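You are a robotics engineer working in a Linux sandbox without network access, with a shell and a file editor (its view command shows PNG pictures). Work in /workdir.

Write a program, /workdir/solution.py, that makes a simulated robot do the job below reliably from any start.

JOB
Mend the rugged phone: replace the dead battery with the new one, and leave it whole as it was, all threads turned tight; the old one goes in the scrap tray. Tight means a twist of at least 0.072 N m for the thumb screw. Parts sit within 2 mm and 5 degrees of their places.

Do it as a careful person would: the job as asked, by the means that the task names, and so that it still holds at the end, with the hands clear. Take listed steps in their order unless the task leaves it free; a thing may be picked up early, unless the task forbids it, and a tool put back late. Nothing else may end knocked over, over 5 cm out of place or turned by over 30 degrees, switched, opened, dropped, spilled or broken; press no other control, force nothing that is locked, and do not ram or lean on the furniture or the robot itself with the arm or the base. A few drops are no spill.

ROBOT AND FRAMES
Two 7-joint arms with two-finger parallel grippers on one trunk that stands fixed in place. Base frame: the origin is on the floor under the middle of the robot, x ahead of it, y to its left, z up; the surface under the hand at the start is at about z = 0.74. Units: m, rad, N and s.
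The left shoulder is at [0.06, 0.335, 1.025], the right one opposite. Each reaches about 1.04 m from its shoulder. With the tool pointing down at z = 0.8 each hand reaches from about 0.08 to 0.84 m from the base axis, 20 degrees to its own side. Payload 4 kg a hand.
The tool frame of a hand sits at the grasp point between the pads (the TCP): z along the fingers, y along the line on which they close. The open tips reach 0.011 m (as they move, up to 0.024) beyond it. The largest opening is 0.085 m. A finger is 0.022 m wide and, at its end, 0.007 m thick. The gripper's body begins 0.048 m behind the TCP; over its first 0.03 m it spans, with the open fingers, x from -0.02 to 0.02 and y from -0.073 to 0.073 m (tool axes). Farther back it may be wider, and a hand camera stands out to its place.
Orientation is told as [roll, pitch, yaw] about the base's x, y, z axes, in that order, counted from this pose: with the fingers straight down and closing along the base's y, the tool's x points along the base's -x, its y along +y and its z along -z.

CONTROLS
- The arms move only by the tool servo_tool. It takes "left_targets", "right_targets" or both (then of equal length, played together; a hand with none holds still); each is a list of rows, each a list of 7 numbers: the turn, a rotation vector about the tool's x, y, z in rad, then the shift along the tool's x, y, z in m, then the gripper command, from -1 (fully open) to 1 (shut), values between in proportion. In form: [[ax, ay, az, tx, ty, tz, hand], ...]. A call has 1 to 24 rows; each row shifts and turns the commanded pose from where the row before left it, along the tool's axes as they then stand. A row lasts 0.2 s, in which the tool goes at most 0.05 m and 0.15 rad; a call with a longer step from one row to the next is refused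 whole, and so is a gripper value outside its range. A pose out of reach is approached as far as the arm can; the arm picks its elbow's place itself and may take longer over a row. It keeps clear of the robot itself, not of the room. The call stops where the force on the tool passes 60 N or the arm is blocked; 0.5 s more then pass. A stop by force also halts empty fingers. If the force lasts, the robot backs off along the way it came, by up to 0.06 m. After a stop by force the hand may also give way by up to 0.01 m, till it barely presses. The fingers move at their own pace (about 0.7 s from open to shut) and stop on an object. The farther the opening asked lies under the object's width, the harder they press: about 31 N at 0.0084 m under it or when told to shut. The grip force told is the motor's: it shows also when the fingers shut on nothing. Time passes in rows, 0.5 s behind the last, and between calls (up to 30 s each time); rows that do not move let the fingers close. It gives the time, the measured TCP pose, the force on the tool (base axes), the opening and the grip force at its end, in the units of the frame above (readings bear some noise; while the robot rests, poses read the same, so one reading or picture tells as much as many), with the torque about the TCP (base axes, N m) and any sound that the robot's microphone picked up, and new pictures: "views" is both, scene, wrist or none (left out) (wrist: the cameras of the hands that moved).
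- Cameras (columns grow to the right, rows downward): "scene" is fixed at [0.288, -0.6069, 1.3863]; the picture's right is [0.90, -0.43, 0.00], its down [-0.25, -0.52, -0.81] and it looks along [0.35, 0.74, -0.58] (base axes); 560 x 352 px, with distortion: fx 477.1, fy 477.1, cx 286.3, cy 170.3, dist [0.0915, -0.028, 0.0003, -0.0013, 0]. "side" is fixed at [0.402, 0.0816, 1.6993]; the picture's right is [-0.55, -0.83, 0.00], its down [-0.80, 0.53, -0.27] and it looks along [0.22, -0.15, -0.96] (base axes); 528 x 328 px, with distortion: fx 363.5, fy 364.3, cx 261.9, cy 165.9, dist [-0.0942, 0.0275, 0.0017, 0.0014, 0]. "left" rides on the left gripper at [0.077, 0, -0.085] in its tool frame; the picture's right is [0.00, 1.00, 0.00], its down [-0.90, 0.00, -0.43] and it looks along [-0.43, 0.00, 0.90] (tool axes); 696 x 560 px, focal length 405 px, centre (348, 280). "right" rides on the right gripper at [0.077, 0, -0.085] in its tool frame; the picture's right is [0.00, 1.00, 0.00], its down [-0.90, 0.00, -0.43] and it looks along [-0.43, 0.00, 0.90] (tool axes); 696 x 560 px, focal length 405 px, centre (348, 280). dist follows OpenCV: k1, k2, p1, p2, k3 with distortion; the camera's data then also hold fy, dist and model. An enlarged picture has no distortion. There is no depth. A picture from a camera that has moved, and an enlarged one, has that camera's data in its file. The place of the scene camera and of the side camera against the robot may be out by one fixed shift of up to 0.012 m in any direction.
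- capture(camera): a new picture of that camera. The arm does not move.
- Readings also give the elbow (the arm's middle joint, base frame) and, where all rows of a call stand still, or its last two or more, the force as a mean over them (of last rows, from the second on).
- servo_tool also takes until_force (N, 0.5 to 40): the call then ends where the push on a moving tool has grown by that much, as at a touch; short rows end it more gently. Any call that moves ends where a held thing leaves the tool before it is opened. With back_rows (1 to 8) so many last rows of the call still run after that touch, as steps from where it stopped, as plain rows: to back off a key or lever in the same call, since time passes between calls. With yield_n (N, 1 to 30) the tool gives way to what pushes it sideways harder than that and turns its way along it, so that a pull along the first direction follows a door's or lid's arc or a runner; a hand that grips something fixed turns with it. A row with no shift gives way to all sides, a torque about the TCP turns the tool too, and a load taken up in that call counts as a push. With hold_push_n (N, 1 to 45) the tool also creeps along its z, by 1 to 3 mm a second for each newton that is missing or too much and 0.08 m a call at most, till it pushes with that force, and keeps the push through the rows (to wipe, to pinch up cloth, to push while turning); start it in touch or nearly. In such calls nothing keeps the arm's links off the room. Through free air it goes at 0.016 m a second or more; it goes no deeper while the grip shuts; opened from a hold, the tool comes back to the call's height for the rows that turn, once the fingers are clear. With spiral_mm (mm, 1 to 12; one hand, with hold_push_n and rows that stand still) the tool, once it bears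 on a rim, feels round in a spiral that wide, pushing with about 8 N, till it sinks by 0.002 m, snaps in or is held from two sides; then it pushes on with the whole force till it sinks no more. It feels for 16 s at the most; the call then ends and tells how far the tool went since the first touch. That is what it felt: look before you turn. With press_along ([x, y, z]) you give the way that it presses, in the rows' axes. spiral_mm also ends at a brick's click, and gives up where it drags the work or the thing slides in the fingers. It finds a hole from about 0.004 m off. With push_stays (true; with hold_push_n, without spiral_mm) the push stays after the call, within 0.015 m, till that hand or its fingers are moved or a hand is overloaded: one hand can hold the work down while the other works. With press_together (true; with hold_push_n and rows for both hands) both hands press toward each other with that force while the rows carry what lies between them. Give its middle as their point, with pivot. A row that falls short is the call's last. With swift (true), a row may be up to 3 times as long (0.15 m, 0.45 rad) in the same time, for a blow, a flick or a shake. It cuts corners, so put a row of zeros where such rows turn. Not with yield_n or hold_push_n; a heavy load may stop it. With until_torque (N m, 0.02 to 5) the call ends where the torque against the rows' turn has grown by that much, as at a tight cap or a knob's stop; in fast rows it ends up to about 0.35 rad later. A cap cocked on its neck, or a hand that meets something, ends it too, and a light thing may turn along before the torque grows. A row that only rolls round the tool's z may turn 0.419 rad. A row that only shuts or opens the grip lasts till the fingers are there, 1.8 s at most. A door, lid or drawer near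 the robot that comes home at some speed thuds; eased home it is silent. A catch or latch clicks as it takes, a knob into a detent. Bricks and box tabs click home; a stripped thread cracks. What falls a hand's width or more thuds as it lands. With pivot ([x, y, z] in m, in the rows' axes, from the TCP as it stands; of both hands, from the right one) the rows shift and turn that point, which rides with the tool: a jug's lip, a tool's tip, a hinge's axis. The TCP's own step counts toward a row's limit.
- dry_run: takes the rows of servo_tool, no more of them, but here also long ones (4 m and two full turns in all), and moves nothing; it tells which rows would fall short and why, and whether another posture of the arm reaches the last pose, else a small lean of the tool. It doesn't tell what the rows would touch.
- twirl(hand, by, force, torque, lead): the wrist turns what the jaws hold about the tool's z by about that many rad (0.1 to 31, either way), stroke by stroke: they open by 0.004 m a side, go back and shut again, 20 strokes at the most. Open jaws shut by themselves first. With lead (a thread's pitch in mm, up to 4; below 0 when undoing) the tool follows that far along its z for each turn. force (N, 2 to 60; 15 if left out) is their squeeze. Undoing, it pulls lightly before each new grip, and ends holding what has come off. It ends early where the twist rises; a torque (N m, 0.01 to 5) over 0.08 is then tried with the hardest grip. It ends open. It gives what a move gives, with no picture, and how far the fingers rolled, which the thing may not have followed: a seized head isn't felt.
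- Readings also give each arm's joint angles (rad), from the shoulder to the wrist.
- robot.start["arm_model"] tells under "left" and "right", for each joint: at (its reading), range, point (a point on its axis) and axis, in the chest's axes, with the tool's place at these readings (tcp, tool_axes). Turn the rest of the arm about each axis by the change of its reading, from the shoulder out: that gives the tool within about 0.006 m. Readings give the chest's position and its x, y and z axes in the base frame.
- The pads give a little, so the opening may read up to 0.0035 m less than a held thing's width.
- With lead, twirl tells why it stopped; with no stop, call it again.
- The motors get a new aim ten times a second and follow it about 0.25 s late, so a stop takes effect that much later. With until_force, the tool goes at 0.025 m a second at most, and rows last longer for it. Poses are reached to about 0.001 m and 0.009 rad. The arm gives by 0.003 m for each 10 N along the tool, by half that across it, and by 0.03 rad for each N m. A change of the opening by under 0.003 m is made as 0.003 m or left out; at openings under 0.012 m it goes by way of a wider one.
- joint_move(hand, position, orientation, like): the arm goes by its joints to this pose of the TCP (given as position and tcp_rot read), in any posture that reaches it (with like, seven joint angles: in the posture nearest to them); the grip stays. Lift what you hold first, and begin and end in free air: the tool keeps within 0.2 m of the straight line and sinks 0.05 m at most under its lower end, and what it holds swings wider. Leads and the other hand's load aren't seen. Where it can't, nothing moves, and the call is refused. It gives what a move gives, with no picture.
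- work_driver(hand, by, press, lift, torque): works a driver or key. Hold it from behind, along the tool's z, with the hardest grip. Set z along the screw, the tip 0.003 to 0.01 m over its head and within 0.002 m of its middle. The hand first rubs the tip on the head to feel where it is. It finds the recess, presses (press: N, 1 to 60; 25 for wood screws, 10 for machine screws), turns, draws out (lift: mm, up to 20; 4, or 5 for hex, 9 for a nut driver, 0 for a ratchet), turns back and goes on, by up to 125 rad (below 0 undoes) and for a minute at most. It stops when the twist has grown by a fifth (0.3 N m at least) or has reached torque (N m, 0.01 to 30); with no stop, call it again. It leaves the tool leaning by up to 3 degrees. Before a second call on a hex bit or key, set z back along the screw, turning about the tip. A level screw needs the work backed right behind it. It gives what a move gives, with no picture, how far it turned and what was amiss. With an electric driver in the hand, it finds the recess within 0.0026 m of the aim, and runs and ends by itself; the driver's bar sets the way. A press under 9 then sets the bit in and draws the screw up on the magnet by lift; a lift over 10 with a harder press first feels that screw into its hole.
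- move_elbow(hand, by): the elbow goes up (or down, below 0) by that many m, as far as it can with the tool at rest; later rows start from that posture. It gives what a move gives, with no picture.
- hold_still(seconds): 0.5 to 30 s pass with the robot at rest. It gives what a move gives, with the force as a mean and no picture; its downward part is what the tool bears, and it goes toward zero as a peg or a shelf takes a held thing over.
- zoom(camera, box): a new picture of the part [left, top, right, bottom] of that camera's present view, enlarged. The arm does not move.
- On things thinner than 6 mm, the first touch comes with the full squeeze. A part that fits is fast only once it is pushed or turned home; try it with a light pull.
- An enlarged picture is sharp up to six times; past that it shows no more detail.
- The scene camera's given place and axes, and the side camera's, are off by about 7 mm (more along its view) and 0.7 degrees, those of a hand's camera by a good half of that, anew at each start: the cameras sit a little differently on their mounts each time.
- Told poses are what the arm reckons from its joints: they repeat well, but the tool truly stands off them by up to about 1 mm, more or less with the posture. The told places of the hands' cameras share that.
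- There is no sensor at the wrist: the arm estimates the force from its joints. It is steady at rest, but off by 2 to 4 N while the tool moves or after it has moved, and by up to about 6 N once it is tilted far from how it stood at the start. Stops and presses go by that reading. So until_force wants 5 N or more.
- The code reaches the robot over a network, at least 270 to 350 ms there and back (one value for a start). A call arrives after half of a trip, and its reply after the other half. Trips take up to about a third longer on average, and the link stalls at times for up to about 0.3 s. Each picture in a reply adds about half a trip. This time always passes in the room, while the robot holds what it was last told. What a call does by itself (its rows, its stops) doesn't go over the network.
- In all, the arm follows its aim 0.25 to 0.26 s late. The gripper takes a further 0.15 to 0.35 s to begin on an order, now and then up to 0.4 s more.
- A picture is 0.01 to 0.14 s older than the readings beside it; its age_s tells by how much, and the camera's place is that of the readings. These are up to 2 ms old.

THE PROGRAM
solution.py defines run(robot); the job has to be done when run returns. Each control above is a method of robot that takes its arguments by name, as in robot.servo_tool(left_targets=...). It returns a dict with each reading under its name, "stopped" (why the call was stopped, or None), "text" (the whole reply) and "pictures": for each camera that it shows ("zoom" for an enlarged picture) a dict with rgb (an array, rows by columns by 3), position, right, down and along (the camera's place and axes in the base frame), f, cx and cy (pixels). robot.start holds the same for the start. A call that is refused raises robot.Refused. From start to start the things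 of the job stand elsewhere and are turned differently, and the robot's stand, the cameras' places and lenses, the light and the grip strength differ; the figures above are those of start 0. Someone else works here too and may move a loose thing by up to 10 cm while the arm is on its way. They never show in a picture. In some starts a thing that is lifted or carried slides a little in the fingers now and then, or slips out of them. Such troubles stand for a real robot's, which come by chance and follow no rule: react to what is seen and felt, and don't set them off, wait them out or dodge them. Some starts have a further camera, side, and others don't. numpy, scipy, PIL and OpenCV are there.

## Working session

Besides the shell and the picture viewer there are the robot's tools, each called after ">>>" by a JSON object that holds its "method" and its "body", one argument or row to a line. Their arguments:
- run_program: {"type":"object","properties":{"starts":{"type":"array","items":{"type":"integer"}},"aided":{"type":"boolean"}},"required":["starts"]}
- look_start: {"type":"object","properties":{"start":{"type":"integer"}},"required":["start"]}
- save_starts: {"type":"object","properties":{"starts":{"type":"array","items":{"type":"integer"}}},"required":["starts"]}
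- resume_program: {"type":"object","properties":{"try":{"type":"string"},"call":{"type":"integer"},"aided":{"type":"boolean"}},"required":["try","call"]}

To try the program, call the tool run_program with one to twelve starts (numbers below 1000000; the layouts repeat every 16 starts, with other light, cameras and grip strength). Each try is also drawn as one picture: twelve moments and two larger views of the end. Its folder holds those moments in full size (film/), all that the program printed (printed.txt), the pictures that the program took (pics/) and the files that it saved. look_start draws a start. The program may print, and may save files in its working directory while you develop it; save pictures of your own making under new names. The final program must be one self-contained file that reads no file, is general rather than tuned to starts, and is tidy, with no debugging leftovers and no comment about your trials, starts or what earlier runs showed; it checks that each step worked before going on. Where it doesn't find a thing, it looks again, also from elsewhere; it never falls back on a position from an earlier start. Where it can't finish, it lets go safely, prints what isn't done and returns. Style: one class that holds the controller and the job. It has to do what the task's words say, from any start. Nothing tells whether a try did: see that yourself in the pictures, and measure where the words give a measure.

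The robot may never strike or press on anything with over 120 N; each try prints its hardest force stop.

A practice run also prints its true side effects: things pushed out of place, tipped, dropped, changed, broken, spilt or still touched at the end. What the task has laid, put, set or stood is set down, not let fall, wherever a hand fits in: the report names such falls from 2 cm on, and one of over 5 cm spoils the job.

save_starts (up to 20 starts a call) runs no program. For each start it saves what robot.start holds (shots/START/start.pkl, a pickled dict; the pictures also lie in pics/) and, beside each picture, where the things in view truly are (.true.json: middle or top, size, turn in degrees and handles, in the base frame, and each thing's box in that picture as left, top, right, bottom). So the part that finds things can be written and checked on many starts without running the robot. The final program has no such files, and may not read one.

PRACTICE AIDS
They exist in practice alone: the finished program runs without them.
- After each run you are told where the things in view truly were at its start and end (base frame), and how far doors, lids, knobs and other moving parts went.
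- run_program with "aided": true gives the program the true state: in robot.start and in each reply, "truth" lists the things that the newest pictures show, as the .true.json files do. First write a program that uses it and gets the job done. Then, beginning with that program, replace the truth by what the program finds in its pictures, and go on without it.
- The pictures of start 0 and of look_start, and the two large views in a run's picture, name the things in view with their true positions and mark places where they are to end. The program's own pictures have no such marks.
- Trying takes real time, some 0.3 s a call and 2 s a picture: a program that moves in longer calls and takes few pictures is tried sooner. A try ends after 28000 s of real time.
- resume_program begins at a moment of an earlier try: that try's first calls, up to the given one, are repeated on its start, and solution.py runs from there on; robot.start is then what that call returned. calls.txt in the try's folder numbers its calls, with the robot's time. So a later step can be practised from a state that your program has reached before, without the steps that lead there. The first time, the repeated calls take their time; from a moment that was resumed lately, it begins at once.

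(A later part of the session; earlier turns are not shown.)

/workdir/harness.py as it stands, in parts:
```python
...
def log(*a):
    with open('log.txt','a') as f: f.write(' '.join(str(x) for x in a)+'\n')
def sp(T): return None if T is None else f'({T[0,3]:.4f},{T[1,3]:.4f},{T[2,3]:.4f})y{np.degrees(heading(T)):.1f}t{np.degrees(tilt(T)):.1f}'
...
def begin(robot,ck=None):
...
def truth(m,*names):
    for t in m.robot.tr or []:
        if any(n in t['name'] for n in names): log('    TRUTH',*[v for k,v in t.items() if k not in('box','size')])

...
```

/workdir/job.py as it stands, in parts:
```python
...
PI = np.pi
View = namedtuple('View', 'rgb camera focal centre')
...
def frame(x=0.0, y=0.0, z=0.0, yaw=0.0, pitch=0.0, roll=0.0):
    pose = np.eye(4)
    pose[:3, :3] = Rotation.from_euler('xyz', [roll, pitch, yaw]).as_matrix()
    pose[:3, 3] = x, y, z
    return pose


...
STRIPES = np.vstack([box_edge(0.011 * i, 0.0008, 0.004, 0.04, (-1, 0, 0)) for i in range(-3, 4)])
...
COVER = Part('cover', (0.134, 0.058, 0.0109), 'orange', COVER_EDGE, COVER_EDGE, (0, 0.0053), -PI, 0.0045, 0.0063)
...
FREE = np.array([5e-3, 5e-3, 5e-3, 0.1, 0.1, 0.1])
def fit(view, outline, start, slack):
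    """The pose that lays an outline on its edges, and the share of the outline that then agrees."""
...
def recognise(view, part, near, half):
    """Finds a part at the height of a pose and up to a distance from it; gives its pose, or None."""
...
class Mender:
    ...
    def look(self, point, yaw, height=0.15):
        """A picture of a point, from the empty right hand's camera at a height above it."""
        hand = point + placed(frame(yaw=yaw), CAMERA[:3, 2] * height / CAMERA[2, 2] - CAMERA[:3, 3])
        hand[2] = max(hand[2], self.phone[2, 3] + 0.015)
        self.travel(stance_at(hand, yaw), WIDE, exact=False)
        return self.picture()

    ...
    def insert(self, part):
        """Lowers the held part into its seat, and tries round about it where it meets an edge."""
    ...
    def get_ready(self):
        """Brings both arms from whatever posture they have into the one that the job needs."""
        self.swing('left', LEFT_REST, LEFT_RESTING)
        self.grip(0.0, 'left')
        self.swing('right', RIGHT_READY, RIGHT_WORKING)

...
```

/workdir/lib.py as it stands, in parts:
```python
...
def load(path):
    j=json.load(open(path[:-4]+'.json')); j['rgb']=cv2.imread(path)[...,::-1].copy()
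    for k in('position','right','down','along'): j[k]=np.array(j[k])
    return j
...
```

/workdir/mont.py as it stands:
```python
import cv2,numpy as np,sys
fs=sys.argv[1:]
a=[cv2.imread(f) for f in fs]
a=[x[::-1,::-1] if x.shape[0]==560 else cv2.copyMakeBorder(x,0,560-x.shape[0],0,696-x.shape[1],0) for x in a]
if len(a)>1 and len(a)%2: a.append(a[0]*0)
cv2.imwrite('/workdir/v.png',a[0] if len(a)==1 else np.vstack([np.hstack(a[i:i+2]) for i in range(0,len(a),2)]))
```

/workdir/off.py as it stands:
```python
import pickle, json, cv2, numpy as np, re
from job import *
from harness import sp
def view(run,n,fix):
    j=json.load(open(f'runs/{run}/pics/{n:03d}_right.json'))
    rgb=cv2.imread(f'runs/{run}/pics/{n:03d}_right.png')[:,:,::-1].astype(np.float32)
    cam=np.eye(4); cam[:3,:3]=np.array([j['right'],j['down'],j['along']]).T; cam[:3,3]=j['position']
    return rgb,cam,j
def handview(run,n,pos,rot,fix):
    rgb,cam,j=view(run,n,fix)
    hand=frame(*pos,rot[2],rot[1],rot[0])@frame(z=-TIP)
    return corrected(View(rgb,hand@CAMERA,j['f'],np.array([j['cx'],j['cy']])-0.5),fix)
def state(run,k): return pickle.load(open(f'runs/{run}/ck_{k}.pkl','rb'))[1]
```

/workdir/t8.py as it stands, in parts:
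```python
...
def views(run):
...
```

```bash
cd /workdir; for r in runs/039_* runs/04[0-4]_*; do echo -n "$r "; grep -m1 "calibrate(" $r/log.txt | sed 's/.*= \[\[/[/' ; echo; done | grep -v "^$"; ls runs/044_start26; cat runs/044_start26/result* 2>/dev/null | head -40
```

```text
runs/039_start16 [ 0.0017 -0.0014  0.0009 -0.0003  0.002   0.0005], (0.6692,-0.0197,0.7751)y0.1t0.0, 0.2052] cpu0.2
runs/039_start19 
runs/039_start24 [-0.0034  0.003   0.0023  0.0045 -0.0035  0.0013], (0.6191,-0.0701,0.7748)y0.0t0.0, 0.2203] cpu0.2
runs/039_start25 [-0.     -0.0005  0.0069  0.0012  0.0032 -0.002 ], (0.6193,0.0298,0.7747)y-0.0t0.0, 0.4261] cpu0.2
runs/039_start27 [-0.0032 -0.0018  0.0028 -0.0016  0.0046  0.0045], (0.7190,-0.0696,0.7751)y-0.2t0.0, 0.2033] cpu0.2
runs/039_start31 [ 0.0031  0.0019 -0.0096 -0.0061 -0.0031 -0.0033], (0.6692,0.0298,0.7749)y0.2t0.0, 0.1458] cpu0.3
runs/041_start19 
runs/043_start15 
runs/043_start19 
runs/043_start3 
runs/043_start36 
runs/044_start17 [-0.001  -0.0009  0.0056 -0.0047 -0.0095 -0.0076], (0.6188,-0.0195,0.7748)y0.1t0.0, 0.2133] cpu0.3
runs/044_start18 [-0.0025 -0.0072 -0.0001  0.0009 -0.0007  0.0025], (0.6691,0.0298,0.7748)y-0.2t0.0, 0.2594] cpu0.2
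runs/044_start19 [ 0.0026  0.0009 -0.0023  0.0045 -0.0007 -0.0011], (0.6190,-0.1203,0.7745)y0.1t0.0, 0.2576] cpu0.2
runs/044_start20 [ 0.004   0.0004  0.002  -0.0065  0.0047  0.005 ], (0.7186,-0.0692,0.7752)y0.2t0.0, 0.1574] cpu0.3
runs/044_start21 [-0.0046 -0.0033 -0.0008 -0.0006  0.0032  0.0001], (0.6190,-0.0198,0.7747)y-0.0t0.0, 0.1853] cpu0.2
runs/044_start22 [-0.0035 -0.0012 -0.0005 -0.0022  0.0044  0.0108], (0.6189,-0.0196,0.7747)y0.2t0.0, 0.1755] cpu0.2
runs/044_start23 [-0.0027  0.0045  0.0014  0.0057  0.0015 -0.0016], (0.6191,-0.0202,0.7751)y-0.3t0.0, 0.2670] cpu0.2
runs/044_start26 [-0.0004  0.002   0.0114 -0.0096  0.007   0.0054], (0.6175,-0.0202,0.7750)y0.9t0.0, 2.5308] cpu0.3
runs/044_start28 [ 0.0003 -0.0038  0.0027 -0.0024  0.0014 -0.0035], (0.6192,-0.0197,0.7749)y0.0t0.0, 0.3528] cpu0.2
runs/044_start29 [ 0.0061 -0.0015 -0.0093  0.0005 -0.0037 -0.0008], (0.6690,-0.0201,0.7750)y0.0t0.0, 0.3126] cpu0.3
runs/044_start30 [-0.0043  0.0023 -0.0004  0.0002 -0.0032  0.003 ], (0.6188,-0.0187,0.7760)y0.2t0.0, 0.1750] cpu0.3
runs/044_start35 [ 0.0021 -0.0019 -0.0094  0.0015  0.0017  0.0041], (0.6193,-0.1198,0.7748)y-0.1t0.0, 0.1348] cpu0.2
calls.txt
ck_0.pkl
film
film.png
log.txt
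pics
printed.txt
solution.pygrep: runs/041_start19/log.txt: No such file or directory
```

```bash
cd /workdir; cat > solution.py <<'E'
import sys; sys.path.insert(0,'/workdir')
import harness, pickle, numpy as np
from job import *
def run(robot):
    m=harness.begin(robot)
    m.get_ready()
    c=np.array([0.6127,-0.023,0.786]); out=[]
    for off,yaw,h in [(-0.05,0,0.22)]+[(0,-k*PI/4,0.15) for k in (0,1,2,3,4,5,6,4,2,0)]:
        v=m.look(c+[off,off,0],yaw,h)
        out.append((v,m.reply['right_joint angles'],yaw))
        harness.log('J',yaw,m.reply['right_joint angles'])
    harness.truth(m,'cover','phone')
    pickle.dump([(tuple(v),j,y) for v,j,y in out],open('views.pkl','wb'))
E
```

```text
(no output)
```

>>> {"method": "run_program", "body": {
  "starts": [26],
  "aided": true
}}

```text
start 26: the program ran to its end; ended at 41 s after 25 calls; force stops 0; side effects: none; picture: runs/045_start26/film.png
truly, at the start (base frame, m): new battery middle [0.635, -0.201, 0.747], turned -87.0 degrees; back cover middle [0.619, -0.02, 0.769], turned -90.0 degrees; thumb screw middle [0.56, -0.02, 0.775], turned -90.0 degrees; thumb screw middle [0.678, -0.02, 0.775], turned -90.0 degrees; fix scrap top [0.618, 0.17, 0.744], turned -90.0 degrees; scrap tray middle [0.618, 0.17, 0.755], turned -90.0 degrees; rugged phone middle [0.628, -0.02, 0.762], turned -90.0 degrees; leaflet middle [0.858, 0.052, 0.873], turned -91.0 degrees
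truly, at the end (base frame, m): new battery middle [0.635, -0.201, 0.747], turned -87.0 degrees; back cover middle [0.619, -0.02, 0.769], turned -90.0 degrees; thumb screw middle [0.56, -0.02, 0.775], turned -90.0 degrees; thumb screw middle [0.678, -0.02, 0.775], turned -90.0 degrees; fix scrap top [0.618, 0.17, 0.744], turned -90.0 degrees; rugged phone middle [0.628, -0.02, 0.762], turned -90.0 degrees; scrap tray middle [0.618, 0.17, 0.755], turned -90.0 degrees; leaflet middle [0.858, 0.052, 0.873], turned -91.0 degrees
```

```bash
cd /workdir; grep "^J" runs/045_start26/log.txt; cat > t11.py <<'E'
from off import *
np.set_printoptions(precision=4,suppress=True,linewidth=200)
D=pickle.load(open('runs/045_start26/views.pkl','rb'))
cover=frame(0.6127,-0.0230,0.7861,0.003)
for v,j,y in D:
    v=View(*v)
    seen=recognise(v,COVER,cover,0.02); p,s=fit(v,STRIPES,seen,FREE)
    d=p[:3,3]-v.camera[:3,3]; q=v.camera[:3,3]+d*(0.775-v.camera[2,3])/d[2]
    print(round(np.degrees(y)),sp(p),q, p[:3,2])
E
python3 t11.py
```

```text
J 0 [0.065, 0.805, -0.846, 1.33, 0.6, 1.269, 2.206]
J 0.0 [0.223, 1.068, -0.761, 0.956, 0.672, 1.33, 2.293]
J -0.7853981633974483 [0.412, 0.958, -0.204, 0.979, 0.175, 1.223, 1.765]
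J -1.5707963267948966 [0.658, 0.946, 0.38, 1.023, -0.323, 1.225, 1.257]
J -2.356194490192345 [0.871, 1.054, 0.942, 1.054, -0.803, 1.372, 0.716]
J -3.141592653589793 [0.92, 1.108, 1.101, 1.056, -0.937, 1.438, -0.021]
J -3.9269908169872414 [0.946, 1.166, 1.237, 1.038, -1.052, 1.511, -0.78]
J -4.71238898038469 [0.955, 1.22, 1.354, 1.012, -1.155, 1.581, -1.548]
J -3.141592653589793 [0.627, 0.929, 0.272, 1.037, -0.232, 1.201, -0.377]
J -1.5707963267948966 [0.18, 1.086, -0.874, 0.993, 0.77, 1.349, 0.675]
J 0.0 [0.134, 1.203, -1.171, 0.949, 1.037, 1.487, 2.155]
0 (0.6133,-0.0214,0.7834)y0.1t1.0 [ 0.6192 -0.0194  0.775 ] [-0.0083  0.0155  0.9998]
0 (0.6126,-0.0208,0.7845)y0.1t0.9 [ 0.6171 -0.0207  0.775 ] [-0.0068  0.0147  0.9999]
-45 (0.6133,-0.0164,0.7848)y0.1t0.6 [ 0.6166 -0.0192  0.775 ] [0.0047 0.0085 1.    ]
-90 (0.6169,-0.0144,0.7843)y0.1t0.8 [ 0.6171 -0.0183  0.775 ] [0.0117 0.0072 0.9999]
-135 (0.6209,-0.0158,0.7841)y0.0t0.8 [ 0.6183 -0.0184  0.775 ] [ 0.0138 -0.0031  0.9999]
-180 (0.6228,-0.0198,0.7839)y-0.0t0.7 [ 0.6193 -0.0196  0.775 ] [ 0.0107 -0.0072  0.9999]
-225 (0.6217,-0.0240,0.7841)y-0.1t0.3 [ 0.6192 -0.0211  0.775 ] [-0.0002 -0.0055  1.    ]
-270 (0.6177,-0.0262,0.7840)y0.0t0.6 [ 0.618  -0.0222  0.775 ] [-0.0058 -0.0089  0.9999]
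-180 (0.6235,-0.0196,0.7843)y0.2t0.7 [ 0.6197 -0.0194  0.775 ] [ 0.0064 -0.0096  0.9999]
-90 (0.6178,-0.0144,0.7847)y0.2t0.7 [ 0.6181 -0.0184  0.775 ] [0.0111 0.0068 0.9999]
0 (0.6132,-0.0208,0.7850)y0.2t0.8 [ 0.618  -0.0206  0.775 ] [-0.0086  0.012   0.9999]
```

```bash
cd /workdir; awk '/#### STEP 7 /,0' runs/044_start18/log.txt | grep -v "^      \[" | cut -c1-200 | head -90
```

```text
#### STEP 7 scrap the dead battery 474.5
  >scrap_battery()
  >free_phone()
  >swing(left, [0.38 0.28 1.03 2.1  0.   0.  ], [0.2000, 0.1000, 0, 1.8000 ..7])
  >find_area(scrap tray, 0.7570)
    spot(view, scrap tray, [0.6691 0.0298 0.757 ], 0.2500, 0.7570) = [[0.6262, (0.6761,0.2328,0.7570)y0.0t0.0]] cpu1.6
    spot(view, scrap tray, [0.6761 0.2328 0.757 ], 0.1000, 0.7570) = [[0.6577, (0.6771,0.2238,0.7570)y0.0t0.0]] cpu1.0
    find_area(scrap tray, 0.7570) = (0.6771,0.2238,0.7570)y0.0t0.0
  >measure_phone(-1.5708)
    measure_phone(-1.5708) = view
  >fetch(dead battery)
  >find(dead battery)
  >measure(dead battery, (0.6611,0.0298,0.7639)y-0.2t0.0)
    measure(dead battery, (0.6611,0.0298,0.7639)y-0.2t0.0) = (0.6614,0.0300,0.7639)y-0.1t0.0
    find(dead battery) = (0.6614,0.0300,0.7639)y-0.1t0.0
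  >take(dead battery, (0.6614,0.0300,0.7639)y-0.1t0.0, -1.5708)
    touch([0.6614 0.03   0.7507], [ 0. -0.  1.]) = 0.0006
  >lift(dead battery, (0.6614,0.0300,0.7639)y-0.1t0.0, (0.0000,0.0000,0.0000)y)
  >load_offset()
    load_offset() = 0.0001
  >ease_out(dead battery, (0.6614,0.0300,0.7639)y-0.1t0.0)
  >hole_spacing()
    hole_spacing() = 0.1189
  >lose_load()
!!! Trouble: the dead battery slipped out of the fingers.
  >let_go()
  >release()
  >scrap_battery()
  >free_phone()
  >find_area(scrap tray, 0.7570)
    spot(view, scrap tray, [0.6771 0.2238 0.757 ], 0.2500, 0.7570) = [[0.6474, (0.6781,0.2248,0.7570)y0.0t0.0]] cpu1.3
    find_area(scrap tray, 0.7570) = (0.6781,0.2248,0.7570)y0.0t0.0
  >find(dead battery)
  >seek(dead battery, [0.6621 0.031     nan])
  >free_phone()
    match(view, dead battery, (0.6621,0.0310,0.7510)y-0.4t0.0) = [(0.6537,0.0295,0.7818)y-0.4t0.0, 0.6010] cpu0.5
    spot(view, dead battery, [0.6621 0.031  0.751 ], 0.2000, 0.7510) = [[0.5403, (0.7571,0.0080,0.7510)y84.0t0.0], [0.4924, (0.7571,0.0540,0.7510)y-90.0t0.0], [0.4729, (0.6251,0.0500,0.7510)y78.0t0.0]
    match(view, dead battery, (0.7571,0.0080,0.7510)y84.0t0.0) = [(0.7556,0.0079,0.7504)y87.3t0.0, 0.2626] cpu0.2
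    match(view, dead battery, (0.7571,0.0080,0.7510)y174.0t0.0) = [(0.7533,0.0033,0.7497)y176.0t0.0, 0.1970] cpu0.2
    match(view, dead battery, (0.7571,0.0080,0.7510)y-96.0t0.0) = [(0.7556,0.0079,0.7504)y-92.7t0.0, 0.2576] cpu0.2
    match(view, dead battery, (0.7571,0.0080,0.7510)y-6.0t0.0) = [(0.7423,0.0045,0.7601)y-2.6t0.0, 0.2172] cpu0.3
    match(view, dead battery, (0.7571,0.0540,0.7510)y-90.0t0.0) = [(0.7558,0.0539,0.7507)y-88.7t0.0, 0.2576] cpu0.2
    match(view, dead battery, (0.7571,0.0540,0.7510)y0.0t0.0) = [(0.7424,0.0557,0.7607)y1.3t0.0, 0.2323] cpu0.2
    match(view, dead battery, (0.7571,0.0540,0.7510)y90.0t0.0) = [(0.7546,0.0534,0.7522)y91.5t0.0, 0.2677] cpu0.1
    match(view, dead battery, (0.7571,0.0540,0.7510)y180.0t0.0) = [(0.7519,0.0577,0.7516)y-175.7t0.0, 0.1818] cpu0.3
    match(view, dead battery, (0.6251,0.0500,0.7510)y78.0t0.0) = [(0.6234,0.0520,0.7501)y77.5t0.0, 0.1768] cpu0.2
    match(view, dead battery, (0.6251,0.0500,0.7510)y168.0t0.0) = [(0.6281,0.0551,0.7519)y169.3t0.0, 0.1869] cpu0.2
    match(view, dead battery, (0.6251,0.0500,0.7510)y-102.0t0.0) = [(0.6207,0.0495,0.7569)y-102.6t0.0, 0.1717] cpu0.3
    match(view, dead battery, (0.6251,0.0500,0.7510)y-12.0t0.0) = [(0.6227,0.0540,0.7420)y-1.2t0.0, 0.2424] cpu0.3
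    recognise(view, dead battery, (0.6621,0.0310,0.7510)y-0.4t0.0, 0.2000) = (0.6537,0.0295,0.7818)y-0.4t0.0 cpu5.3
    match(view, dead battery, (0.6694,0.0300,0.7735)y-0.4t0.0) = [(0.6664,0.0295,0.7820)y0.2t0.0, 0.3586] cpu0.7
    spot(view, dead battery, [0.6694 0.03   0.7735], 0.1200, 0.7735) = [[0.5007, (0.7364,0.0090,0.7735)y84.0t0.0], [0.4693, (0.7384,0.0490,0.7735)y-84.0t0.0], [0.4551, (0.6164,0.0150,0.7735)y-78.0t0.0
    match(view, dead battery, (0.7364,0.0090,0.7735)y84.0t0.0) = [(0.7555,0.0079,0.7505)y87.4t0.0, 0.2626] cpu0.3
    match(view, dead battery, (0.7364,0.0090,0.7735)y174.0t0.0) = [(0.7303,0.0057,0.7746)y176.1t0.0, 0.2071] cpu0.2
    match(view, dead battery, (0.7364,0.0090,0.7735)y-96.0t0.0) = [(0.7472,0.0088,0.7616)y-92.8t0.0, 0.2727] cpu0.3
    match(view, dead battery, (0.7364,0.0090,0.7735)y-6.0t0.0) = [(0.7352,0.0053,0.7696)y-3.2t0.0, 0.2525] cpu0.3
    match(view, dead battery, (0.7384,0.0490,0.7735)y-84.0t0.0) = [(0.7551,0.0536,0.7517)y-88.8t0.0, 0.2525] cpu0.2
    match(view, dead battery, (0.7384,0.0490,0.7735)y6.0t0.0) = [(0.7371,0.0538,0.7676)y2.4t0.0, 0.2525] cpu0.4
    match(view, dead battery, (0.7384,0.0490,0.7735)y96.0t0.0) = [(0.7539,0.0532,0.7531)y91.3t0.0, 0.2727] cpu0.2
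    match(view, dead battery, (0.7384,0.0490,0.7735)y-174.0t0.0) = [(0.7388,0.0532,0.7660)y-167.3t0.0, 0.1566] cpu0.3
    match(view, dead battery, (0.6164,0.0150,0.7735)y-78.0t0.0) = [(0.6142,0.0132,0.7692)y-72.8t0.0, 0.1667] cpu0.4
    match(view, dead battery, (0.6164,0.0150,0.7735)y12.0t0.0) = [(0.6160,0.0118,0.7626)y4.2t11.1, 0.3182] cpu0.3
    match(view, dead battery, (0.6164,0.0150,0.7735)y102.0t0.0) = [(0.6126,0.0148,0.7799)y103.8t0.0, 0.1313] cpu0.2
    match(view, dead battery, (0.6164,0.0150,0.7735)y-168.0t0.0) = [(0.6192,0.0114,0.7734)y-165.5t0.0, 0.1717] cpu0.2
    recognise(view, dead battery, (0.6694,0.0300,0.7735)y-0.4t0.0, 0.1200) = None cpu4.8
    match(view, dead battery, (0.6121,-0.1190,0.7510)y-0.4t0.0) = [(0.6064,-0.1175,0.7507)y0.0t0.0, 0.1818] cpu0.2
    spot(view, dead battery, [ 0.6121 -0.119   0.751 ], 0.2000, 0.7510) = [[0.4496, (0.6271,0.0600,0.7510)y84.0t0.0], [0.3990, (0.6271,0.0280,0.7510)y-84.0t0.0], [0.3728, (0.7551,0.0000,0.7510)y-6.0t0
    match(view, dead battery, (0.6271,0.0600,0.7510)y84.0t0.0) = [(0.6232,0.0524,0.7567)y90.1t0.0, 0.2071] cpu0.3
    match(view, dead battery, (0.6271,0.0600,0.7510)y174.0t0.0) = [(0.6310,0.0631,0.7507)y174.5t0.0, 0.2273] cpu0.3
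    match(view, dead battery, (0.6271,0.0600,0.7510)y-96.0t0.0) = [(0.6367,0.0746,0.7286)y-95.7t0.0, 0.1717] cpu0.2
    match(view, dead battery, (0.6271,0.0600,0.7510)y-6.0t0.0) = [(0.6174,0.0546,0.7636)y-5.5t0.0, 0.2273] cpu0.3
    match(view, dead battery, (0.6271,0.0280,0.7510)y-84.0t0.0) = [(0.6264,0.0252,0.7500)y-90.2t0.0, 0.2727] cpu0.3
    match(view, dead battery, (0.6271,0.0280,0.7510)y6.0t0.0) = [(0.6160,0.0206,0.7643)y2.2t0.0, 0.2980] cpu0.2
    match(view, dead battery, (0.6271,0.0280,0.7510)y96.0t0.0) = [(0.6266,0.0254,0.7497)y89.8t0.0, 0.2778] cpu0.2
    match(view, dead battery, (0.6271,0.0280,0.7510)y-174.0t0.0) = [(0.6264,0.0299,0.7489)y-176.3t0.0, 0.1869] cpu0.3
    match(view, dead battery, (0.7551,0.0000,0.7510)y-6.0t0.0) = [(0.7561,0.0046,0.7499)y-7.3t0.0, 0.1313] cpu0.3
    match(view, dead battery, (0.7551,0.0000,0.7510)y84.0t0.0) = [(0.7523,0.0024,0.7573)y82.2t0.0, 0.1364] cpu0.3
    match(view, dead battery, (0.7551,0.0000,0.7510)y174.0t0.0) = [(0.7556,0.0045,0.7504)y172.8t0.0, 0.1313] cpu0.3
    match(view, dead battery, (0.7551,0.0000,0.7510)y-96.0t0.0) = [(0.7506,0.0056,0.7594)y-97.2t0.0, 0.1566] cpu0.2
    recognise(view, dead battery, (0.6121,-0.1190,0.7510)y-0.4t0.0, 0.2000) = None cpu5.9
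    match(view, dead battery, (0.6694,0.0300,0.7735)y-0.4t0.0) = [(0.6657,0.0311,0.7798)y-1.4t0.0, 0.1667] cpu0.3
    spot(view, dead battery, [0.6694 0.03   0.7735], 0.1200, 0.7735) = [[0.3699, (0.6864,0.0470,0.7735)y0.0t0.0], [0.3657, (0.6164,0.0090,0.7735)y-72.0t0.0], [0.3595, (0.6144,0.0450,0.7735)y78.0t0.0]]
    match(view, dead battery, (0.6864,0.0470,0.7735)y0.0t0.0) = [(0.6819,0.0377,0.7843)y-0.2t0.0, 0.2273] cpu0.2
    match(view, dead battery, (0.6864,0.0470,0.7735)y90.0t0.0) = [(0.6934,0.0424,0.7710)y89.8t0.0, 0.2020] cpu0.3
    match(view, dead battery, (0.6864,0.0470,0.7735)y180.0t0.0) = [(0.6853,0.0472,0.7706)y179.9t0.0, 0.2273] cpu0.3
    match(view, dead battery, (0.6864,0.0470,0.7735)y-90.0t0.0) = [(0.6929,0.0419,0.7718)y-90.3t0.0, 0.2121] cpu0.3
    match(view, dead battery, (0.6164,0.0090,0.7735)y-72.0t0.0) = [(0.6080,0.0018,0.7844)y-73.5t0.0, 0.1970] cpu0.4
    match(view, dead battery, (0.6164,0.0090,0.7735)y18.0t0.0) = [(0.6161,0.0080,0.7659)y4.9t0.0, 0.2727] cpu0.4
    match(view, dead battery, (0.6164,0.0090,0.7735)y108.0t0.0) = [(0.6154,0.0064,0.7695)y104.3t0.0, 0.2172] cpu0.4
    match(view, dead battery, (0.6164,0.0090,0.7735)y-162.0t0.0) = [(0.6168,0.0030,0.7769)y-164.5t0.0, 0.1566] cpu0.3
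```

```bash
cd /workdir; awk '/#### STEP 8 /,/#### STEP 9 /' runs/044_start23/log.txt | grep -v "^      \[\|match(\|spot(" | cut -c1-170 | head -130
```

```text
#### STEP 8 put in the new battery 442.1
  >install(new battery)
  >find(new battery)
  >seek(new battery, [ 0.6329 -0.2266     nan])
  >free_phone()
    recognise(view, new battery, (0.6329,-0.2266,0.7513)y-0.2t0.0, 0.2000) = (0.5941,-0.1854,0.7593)y-31.2t9.5 cpu5.3
  >measure(new battery, (0.5941,-0.1854,0.7593)y-31.2t9.5)
    measure(new battery, (0.5941,-0.1854,0.7593)y-31.2t9.5) = (0.5965,-0.1840,0.7590)y-31.5t9.5
    seek(new battery, [ 0.6329 -0.2266     nan]) = (0.5965,-0.1840,0.7590)y-31.5t9.5
    find(new battery) = (0.5965,-0.1840,0.7590)y-31.5t9.5
  >measure_phone(-1.5708)
    measure_phone(-1.5708) = view
  >fetch(new battery)
  >find(new battery)
  >measure(new battery, (0.5965,-0.1840,0.7590)y-31.5t9.5)
    measure(new battery, (0.5965,-0.1840,0.7590)y-31.5t9.5) = (0.5967,-0.1847,0.7589)y-31.4t9.5
    find(new battery) = (0.5967,-0.1847,0.7589)y-31.4t9.5
  >choose_spots(new battery)
    free_spots(view, [ 0.6329 -0.2266  0.7443], 0.1700, 0.7443, [0.0700, 0.0700], blu) = [[ 0.6689 -0.1726  0.7443], [ 0.7029 -0.2526  0.7443], [ 0.5709 -0.3026  0.7443]]
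  >shift(new battery)
  >find(new battery)
  >measure(new battery, (0.5967,-0.1847,0.7589)y-31.4t9.5)
    measure(new battery, (0.5967,-0.1847,0.7589)y-31.4t9.5) = (0.5965,-0.1843,0.7590)y-31.3t9.5
    find(new battery) = (0.5965,-0.1843,0.7590)y-31.3t9.5
  >take(new battery, (0.5965,-0.1843,0.7590)y-31.3t9.5, -1.5708, 0)
    touch([ 0.5943 -0.1841  0.746 ], [ 0.1651 -0.0128  0.9862]) = -0.0018
    take(new battery, (0.5965,-0.1843,0.7590)y-31.3t9.5, -1.5708, 0) = False
  >find(new battery)
  >measure(new battery, (0.5965,-0.1843,0.7590)y-31.3t9.5)
    measure(new battery, (0.5965,-0.1843,0.7590)y-31.3t9.5) = (0.5948,-0.1825,0.7593)y-30.9t9.5
    find(new battery) = (0.5948,-0.1825,0.7593)y-30.9t9.5
  >take(new battery, (0.5948,-0.1825,0.7593)y-30.9t9.5, 0.0000, 0)
    touch([ 0.593  -0.1824  0.7483], [ 0.1651 -0.0128  0.9862]) = -0.0023
    take(new battery, (0.5948,-0.1825,0.7593)y-30.9t9.5, 0.0000, 0) = False
  >find(new battery)
  >measure(new battery, (0.5948,-0.1825,0.7593)y-30.9t9.5)
    measure(new battery, (0.5948,-0.1825,0.7593)y-30.9t9.5) = (0.5978,-0.1788,0.7588)y-30.4t9.5
    find(new battery) = (0.5978,-0.1788,0.7588)y-30.4t9.5
  >take(new battery, (0.5978,-0.1788,0.7588)y-30.4t9.5, -1.5708, 0.0080)
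    touch([ 0.5917 -0.1855  0.7464], [ 0.1651 -0.0128  0.9862]) = -0.0024
    take(new battery, (0.5978,-0.1788,0.7588)y-30.4t9.5, -1.5708, 0.0080) = False
  >find(new battery)
  >measure(new battery, (0.5978,-0.1788,0.7588)y-30.4t9.5)
    measure(new battery, (0.5978,-0.1788,0.7588)y-30.4t9.5) = (0.5954,-0.1767,0.7592)y-30.6t9.5
    find(new battery) = (0.5954,-0.1767,0.7592)y-30.6t9.5
  >take(new battery, (0.5954,-0.1767,0.7592)y-30.6t9.5, 0.0000, 0.0080)
    touch([ 0.6004 -0.1805  0.7471], [ 0.1651 -0.0128  0.9862]) = -0.0024
    take(new battery, (0.5954,-0.1767,0.7592)y-30.6t9.5, 0.0000, 0.0080) = False
  >find(new battery)
  >measure(new battery, (0.5954,-0.1767,0.7592)y-30.6t9.5)
    measure(new battery, (0.5954,-0.1767,0.7592)y-30.6t9.5) = (0.5977,-0.1734,0.7589)y-29.4t9.5
    find(new battery) = (0.5977,-0.1734,0.7589)y-29.4t9.5
  >take(new battery, (0.5977,-0.1734,0.7589)y-29.4t9.5, -1.5708, -0.0080)
    touch([ 0.5994 -0.1663  0.7454], [ 0.1651 -0.0128  0.9862]) = -0.0009
    take(new battery, (0.5977,-0.1734,0.7589)y-29.4t9.5, -1.5708, -0.0080) = False
  >find(new battery)
  >measure(new battery, (0.5977,-0.1734,0.7589)y-29.4t9.5)
    measure(new battery, (0.5977,-0.1734,0.7589)y-29.4t9.5) = (0.5952,-0.1719,0.7593)y-28.5t9.5
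    find(new battery) = (0.5952,-0.1719,0.7593)y-28.5t9.5
  >take(new battery, (0.5952,-0.1719,0.7593)y-28.5t9.5, 0.0000, -0.0080)
    touch([ 0.5865 -0.168   0.7496], [ 0.1651 -0.0128  0.9862]) = -0.0026
    take(new battery, (0.5952,-0.1719,0.7593)y-28.5t9.5, 0.0000, -0.0080) = False
!!! Trouble: the new battery could not be gripped.
  >let_go()
  >release()
  >install(new battery)
  >measure_phone(-1.5708)
    measure_phone(-1.5708) = view
  >fetch(new battery)
  >find(new battery)
  >measure(new battery, (0.5952,-0.1719,0.7593)y-28.5t9.5)
    measure(new battery, (0.5952,-0.1719,0.7593)y-28.5t9.5) = (0.5958,-0.1706,0.7593)y-28.7t9.5
    find(new battery) = (0.5958,-0.1706,0.7593)y-28.7t9.5
  >choose_spots(new battery)
    free_spots(view, [ 0.6329 -0.2266  0.7443], 0.1700, 0.7443, [0.0700, 0.0700], blu) = [[ 0.6689 -0.1726  0.7443], [ 0.7029 -0.2526  0.7443], [ 0.5669 -0.3006  0.7443]]
  >shift(new battery)
  >find(new battery)
  >measure(new battery, (0.5958,-0.1706,0.7593)y-28.7t9.5)
    measure(new battery, (0.5958,-0.1706,0.7593)y-28.7t9.5) = (0.5959,-0.1706,0.7592)y-28.8t9.5
    find(new battery) = (0.5959,-0.1706,0.7592)y-28.8t9.5
  >take(new battery, (0.5959,-0.1706,0.7592)y-28.8t9.5, -1.5708, 0)
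    touch([ 0.5937 -0.1704  0.7463], [ 0.1651 -0.0128  0.9862]) = -0.0020
  >lift(new battery, (0.5959,-0.1706,0.7592)y-28.8t9.5, (0.0000,0.0000,0.0000))
  >load_offset()
    load_offset() = -0.0010
    take(new battery, (0.5959,-0.1706,0.7592)y-28.8t9.5, -1.5708, 0) = True
  >put_down()
    touch([ 0.6689 -0.1736  0.7416]) = 0.0035
  >release()
  >find(new battery)
  >measure(new battery, (0.6695,-0.1726,0.7548)y-0.6t0.1)
    measure(new battery, (0.6695,-0.1726,0.7548)y-0.6t0.1) = (0.6695,-0.1737,0.7548)y-0.5t0.1
    find(new battery) = (0.6695,-0.1737,0.7548)y-0.5t0.1
  >take(new battery, (0.6695,-0.1737,0.7548)y-0.5t0.1, -1.5708)
    touch([ 0.6695 -0.1737  0.7417], [ 0. -0.  1.]) = 0.0027
    take(new battery, (0.6695,-0.1737,0.7548)y-0.5t0.1, -1.5708) = False
  >find(new battery)
  >measure(new battery, (0.6695,-0.1737,0.7548)y-0.5t0.1)
    measure(new battery, (0.6695,-0.1737,0.7548)y-0.5t0.1) = (0.6703,-0.1729,0.7548)y-0.1t0.1
    find(new battery) = (0.6703,-0.1729,0.7548)y-0.1t0.1
  >choose_spots(new battery)
    free_spots(view, [ 0.6329 -0.2266  0.7443], 0.1700, 0.7443, [0.0700, 0.0700], blu) = [[ 0.7029 -0.2526  0.7443], [ 0.5669 -0.3006  0.7443], [ 0.6189 -0.3766  0.7443]]
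  >shift(new battery)
  >find(new battery)
  >measure(new battery, (0.6703,-0.1729,0.7548)y-0.1t0.1)
    measure(new battery, (0.6703,-0.1729,0.7548)y-0.1t0.1) = (0.6700,-0.1734,0.7548)y-0.1t0.1
    find(new battery) = (0.6700,-0.1734,0.7548)y-0.1t0.1
  >take(new battery, (0.6700,-0.1734,0.7548)y-0.1t0.1, -1.5708, 0)
    touch([ 0.67   -0.1734  0.7417], [ 0. -0.  1.]) = 0.0028
    take(new battery, (0.6700,-0.1734,0.7548)y-0.1t0.1, -1.5708, 0) = False
  >find(new battery)
  >measure(new battery, (0.6700,-0.1734,0.7548)y-0.1t0.1)
    measure(new battery, (0.6700,-0.1734,0.7548)y-0.1t0.1) = (0.6704,-0.1734,0.7548)y-0.2t0.1
    find(new battery) = (0.6704,-0.1734,0.7548)y-0.2t0.1
  >take(new battery, (0.6704,-0.1734,0.7548)y-0.2t0.1, 0.0000, 0)
    touch([ 0.6704 -0.1734  0.7437], [ 0. -0.  1.]) = -0.0034
  >lift(new battery, (0.6704,-0.1750,0.7514)y-0.2t0.0, (0.0000,0.0000,0.0000)y)
  >load_offset()
    load_offset() = -0.0000
    take(new battery, (0.6704,-0.1734,0.7548)y-0.2t0.1, 0.0000, 0) = True
  >put_down()
    touch([ 0.7033 -0.2526  0.7437]) = 0.0000
  >release()
  >find(new battery)
  >measure(new battery, (0.7030,-0.2524,0.7513)y-0.3t0.2)
    measure(new battery, (0.7030,-0.2524,0.7513)y-0.3t0.2) = (0.7025,-0.2527,0.7513)y-0.2t0.2
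    find(new battery) = (0.7025,-0.2527,0.7513)y-0.2t0.2
  >take(new battery, (0.7025,-0.2527,0.7513)y-0.2t0.2, -1.5708)
    touch([ 0.7025 -0.2527  0.7382], [ 0. -0.  1.]) = 0.0003
  >lift(new battery, (0.7025,-0.2526,0.7516)y-0.2t0.0, (0.0000,0.0000,0.0000)y)
```

```bash
cd /workdir; awk '/#### STEP 7 /,0' runs/044_start18/log.txt | grep -v "match(\|spot(" | grep -B1 "capture\|recognise\|measure(" | cut -c1-170 | head -70; ls runs/044_start18/pics | grep png | tail -32 | tr '\n' ' '
```

```text
      [149] r13  t=489.6 p=[0.6036, 0.0201, 0.9726] e=[ 0.1 -0.4  0.6] r=[0.0, -0.011, 0.134] F=[0.0, -0.6, 0.0] Tz=-0.15 w=0.0851 g=0.2   
      [150] capture
      [151] r7  t=493.9 p=[0.5369, 0.1343, 0.972] e=[ 0.6  0.2 -0. ] r=[-0.002, -0.005, 0.337] F=[-0.6, 0.4, 1.8] Tz=0.06 w=0.0851 g=0.3   
      [152] capture
--
      [153] r8  t=498.3 p=[0.6683, 0.0241, 0.8348] e=[0.2 0.3 0.3] r=[0.007, 0.0, -1.576] F=[0.7, 0.8, 1.0] Tz=-0.02 w=0.0851 g=0.1   
      [154] capture
--
  >find(dead battery)
  >measure(dead battery, (0.6611,0.0298,0.7639)y-0.2t0.0)
      [155] r4  t=500.5 p=[0.6618, 0.0246, 0.8289] e=[ 0.7  0.2 -0. ] r=[0.007, 0.0, -1.576] F=[-0.8, 1.0, 1.5] Tz=0.07 w=0.0851 g=0.0   
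      [156] capture
    measure(dead battery, (0.6611,0.0298,0.7639)y-0.2t0.0) = (0.6614,0.0300,0.7639)y-0.1t0.0
--
  >load_offset()
      [162] capture
--
  >hole_spacing()
      [163] capture
--
      [167] r10  t=520.2 p=[0.5405, 0.13, 0.972] e=[ 0.2  0.  -0. ] r=[0.0, 0.002, 0.339] F=[-1.3, -0.1, 1.2] Tz=0.05 w=0.0851 g=0.0   
      [168] capture
--
      [169] r6  t=524.0 p=[0.5959, 0.0209, 0.9593] e=[-0.7 -0.5  0.3] r=[-0.002, -0.002, 0.145] F=[-1.1, 1.5, 0.9] Tz=-0.04 w=0.0851 g=0.2   
      [170] capture
    recognise(view, dead battery, (0.6621,0.0310,0.7510)y-0.4t0.0, 0.2000) = (0.6537,0.0295,0.7818)y-0.4t0.0 cpu5.3
    recognise(view, dead battery, (0.6694,0.0300,0.7735)y-0.4t0.0, 0.1200) = None cpu4.8
      [171] r6  t=536.6 p=[0.5454, -0.1172, 0.9587] e=[-0.5 -0.  -0.3] r=[0.0, -0.002, -0.026] F=[-1.4, 0.7, 0.4] Tz=0.08 w=0.0851 g=0.1   
      [172] capture
    recognise(view, dead battery, (0.6121,-0.1190,0.7510)y-0.4t0.0, 0.2000) = None cpu5.9
    recognise(view, dead battery, (0.6694,0.0300,0.7735)y-0.4t0.0, 0.1200) = None cpu5.0
      [173] r9  t=550.8 p=[0.5348, 0.1423, 0.9585] e=[ 0.3 -0.4 -0.4] r=[-0.002, 0.002, 0.353] F=[-0.3, 0.3, 2.7] Tz=-0.02 w=0.0851 g=0.1   
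      [174] capture
    recognise(view, dead battery, (0.6121,0.1810,0.7510)y-0.4t0.0, 0.2000) = None cpu3.7
    recognise(view, dead battery, (0.6694,0.0300,0.7735)y-0.4t0.0, 0.1200) = None cpu2.8
      [175] r8  t=560.5 p=[0.3985, -0.0364, 0.959] e=[ 0.3 -0.   0.1] r=[-0.004, 0.0, 0.267] F=[-1.2, 0.3, 0.7] Tz=-0.06 w=0.0851 g=0.1   
      [176] capture
    recognise(view, dead battery, (0.4621,-0.0190,0.7510)y-0.4t0.0, 0.2000) = None cpu3.8
    recognise(view, dead battery, (0.6694,0.0300,0.7735)y-0.4t0.0, 0.1200) = None cpu4.0
      [177] r8  t=571.2 p=[0.4484, -0.2526, 0.9598] e=[ 0.4 -0.3  0.8] r=[-0.002, 0.0, -0.25] F=[-0.8, 0.8, 0.0] Tz=-0.06 w=0.0851 g=0.1   
      [178] capture
    recognise(view, dead battery, (0.5121,-0.2690,0.7510)y-0.4t0.0, 0.2000) = None cpu4.8
    recognise(view, dead battery, (0.6694,0.0300,0.7735)y-0.4t0.0, 0.1200) = None cpu0.7
      [179] r13  t=580.2 p=[0.4093, 0.152, 0.9587] e=[  3.5 -44.2  -0.3] r=[0.002, 0.002, 0.473] F=[-0.6, 0.8, 1.4] Tz=-0.04 w=0.0851 g=0.0   ['right hand out of reach, a
      [180] capture
    recognise(view, dead battery, (0.4621,0.2310,0.7510)y-0.4t0.0, 0.2000) = (0.6220,0.0313,0.7655)y-177.1t6.1 cpu6.3
  >measure(dead battery, (0.6220,0.0313,0.7655)y-177.1t6.1)
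      [181] r9  t=590.0 p=[0.6231, 0.0254, 0.8314] e=[ 0.9 -0.5  0.9] r=[0.002, 0.002, -1.519] F=[-0.4, -0.2, 1.4] Tz=0.09 w=0.0851 g=0.0   
      [182] capture
    measure(dead battery, (0.6220,0.0313,0.7655)y-177.1t6.1) = (0.6273,0.0321,0.7659)y179.9t6.1
--
  >find(dead battery)
  >measure(dead battery, (0.6273,0.0321,0.7659)y179.9t6.1)
      [183] r4  t=592.2 p=[0.6274, 0.0262, 0.8308] e=[ 0.1 -0.5 -0. ] r=[0.002, 0.002, -1.571] F=[-1.6, 0.4, 1.9] Tz=0.23 w=0.0851 g=0.0   
      [184] capture
    measure(dead battery, (0.6273,0.0321,0.7659)y179.9t6.1) = (0.6273,0.0324,0.7660)y179.6t6.1
--
      [185] r8  t=595.5 p=[0.6477, -0.1688, 0.9205] e=[-0.1 -0.2  1.5] r=[-0.004, -0.005, -0.157] F=[-1.6, 0.8, -0.3] Tz=0.08 w=0.0851 g=0.1   
      [186] capture
--
  >find(dead battery)
  >measure(dead battery, (0.6273,0.0324,0.7660)y179.6t6.1)
      [187] r8  t=598.9 p=[0.6273, 0.0267, 0.8308] e=[ 0.  -0.3 -0.1] r=[0.002, 0.0, -1.579] F=[-0.4, 1.3, 0.5] Tz=-0.06 w=0.0851 g=0.1   
      [188] capture
    measure(dead battery, (0.6273,0.0324,0.7660)y179.6t6.1) = (0.6273,0.0316,0.7659)y179.7t6.1
--
  >find(dead battery)
  >measure(dead battery, (0.6273,0.0316,0.7659)y179.7t6.1)
      [194] r6  t=611.4 p=[0.6277, 0.0266, 0.8307] e=[ 0.4  0.4 -0.2] r=[0.002, -0.005, -1.574] F=[-0.5, 1.6, -1.1] Tz=0.08 w=0.0851 g=0.0   
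      [195] capture
237_right.png 244_right.png 252_right.png 259_right.png 266_right.png 276_right.png 278_right.png 280_right.png 282_right.png 289_right.png 297_right.png 304_right.png 311_right.png 319_right.png 328_right.png 330_right.png 332_right.png 334_right.png 342_right.png 349_right.png 356_right.png 364_right.png 371_right.png 380_right.png 382_right.png 384_right.png 387_right.png 394_right.png 401_right.png 408_right.png 416_right.png 423_right.png 
```

```bash
cd /workdir; ls runs/044_start18/pics | grep png | tr '\n' ' ' | cut -c1-900; python3 - <<'E'
import json,glob
for f in sorted(glob.glob('/workdir/runs/044_start18/pics/*_right.json')):
    n=int(f.split('/')[-1][:3])
    if 165<n<232: print(n,json.load(open(f))['position'])
E
```

```text
000_left.png 000_right.png 000_scene.png 000_side.png 007_right.png 010_right.png 012_right.png 015_right.png 018_right.png 020_right.png 023_right.png 122_right.png 124_right.png 131_right.png 140_right.png 142_right.png 149_right.png 154_right.png 163_right.png 165_right.png 167_right.png 175_right.png 184_right.png 188_right.png 190_right.png 192_right.png 195_right.png 201_right.png 202_right.png 207_right.png 209_right.png 212_right.png 214_right.png 216_right.png 219_right.png 221_right.png 223_right.png 225_right.png 227_right.png 229_right.png 237_right.png 244_right.png 252_right.png 259_right.png 266_right.png 276_right.png 278_right.png 280_right.png 282_right.png 289_right.png 297_right.png 304_right.png 311_right.png 319_right.png 328_right.png 330_right.png 332_right.png 334_right.png 342_right.png 349_right.png 356_right.png 364_right.png 371_right.png 380_right.png 382_ri
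167 [0.7496, 0.0184, 0.9199]
175 [0.7649, 0.03, 0.8823]
184 [0.7471, -0.1284, 0.9016]
188 [0.5279, 0.0103, 1.0564]
190 [0.4654, 0.1097, 1.0562]
192 [0.6695, 0.1016, 0.9192]
195 [0.6631, 0.1023, 0.9133]
201 [0.6631, 0.1077, 0.8641]
202 [0.6632, 0.1077, 0.8641]
207 [0.4695, 0.1053, 1.0563]
209 [0.5211, 0.0106, 1.0437]
212 [0.4701, -0.1144, 1.0434]
214 [0.4644, 0.117, 1.0434]
216 [0.3258, -0.0556, 1.0438]
219 [0.3754, -0.2326, 1.0442]
221 [0.3427, 0.1172, 1.0434]
223 [0.6201, 0.1026, 0.9162]
225 [0.6284, 0.1035, 0.9155]
227 [0.5727, -0.1556, 1.0044]
229 [0.6292, 0.1043, 0.9155]
```

```bash
cd /workdir; P=runs/044_start18/pics; python3 mont.py $P/195_right.png $P/209_right.png $P/221_right.png $P/223_right.png
```

```text
(no output)
```

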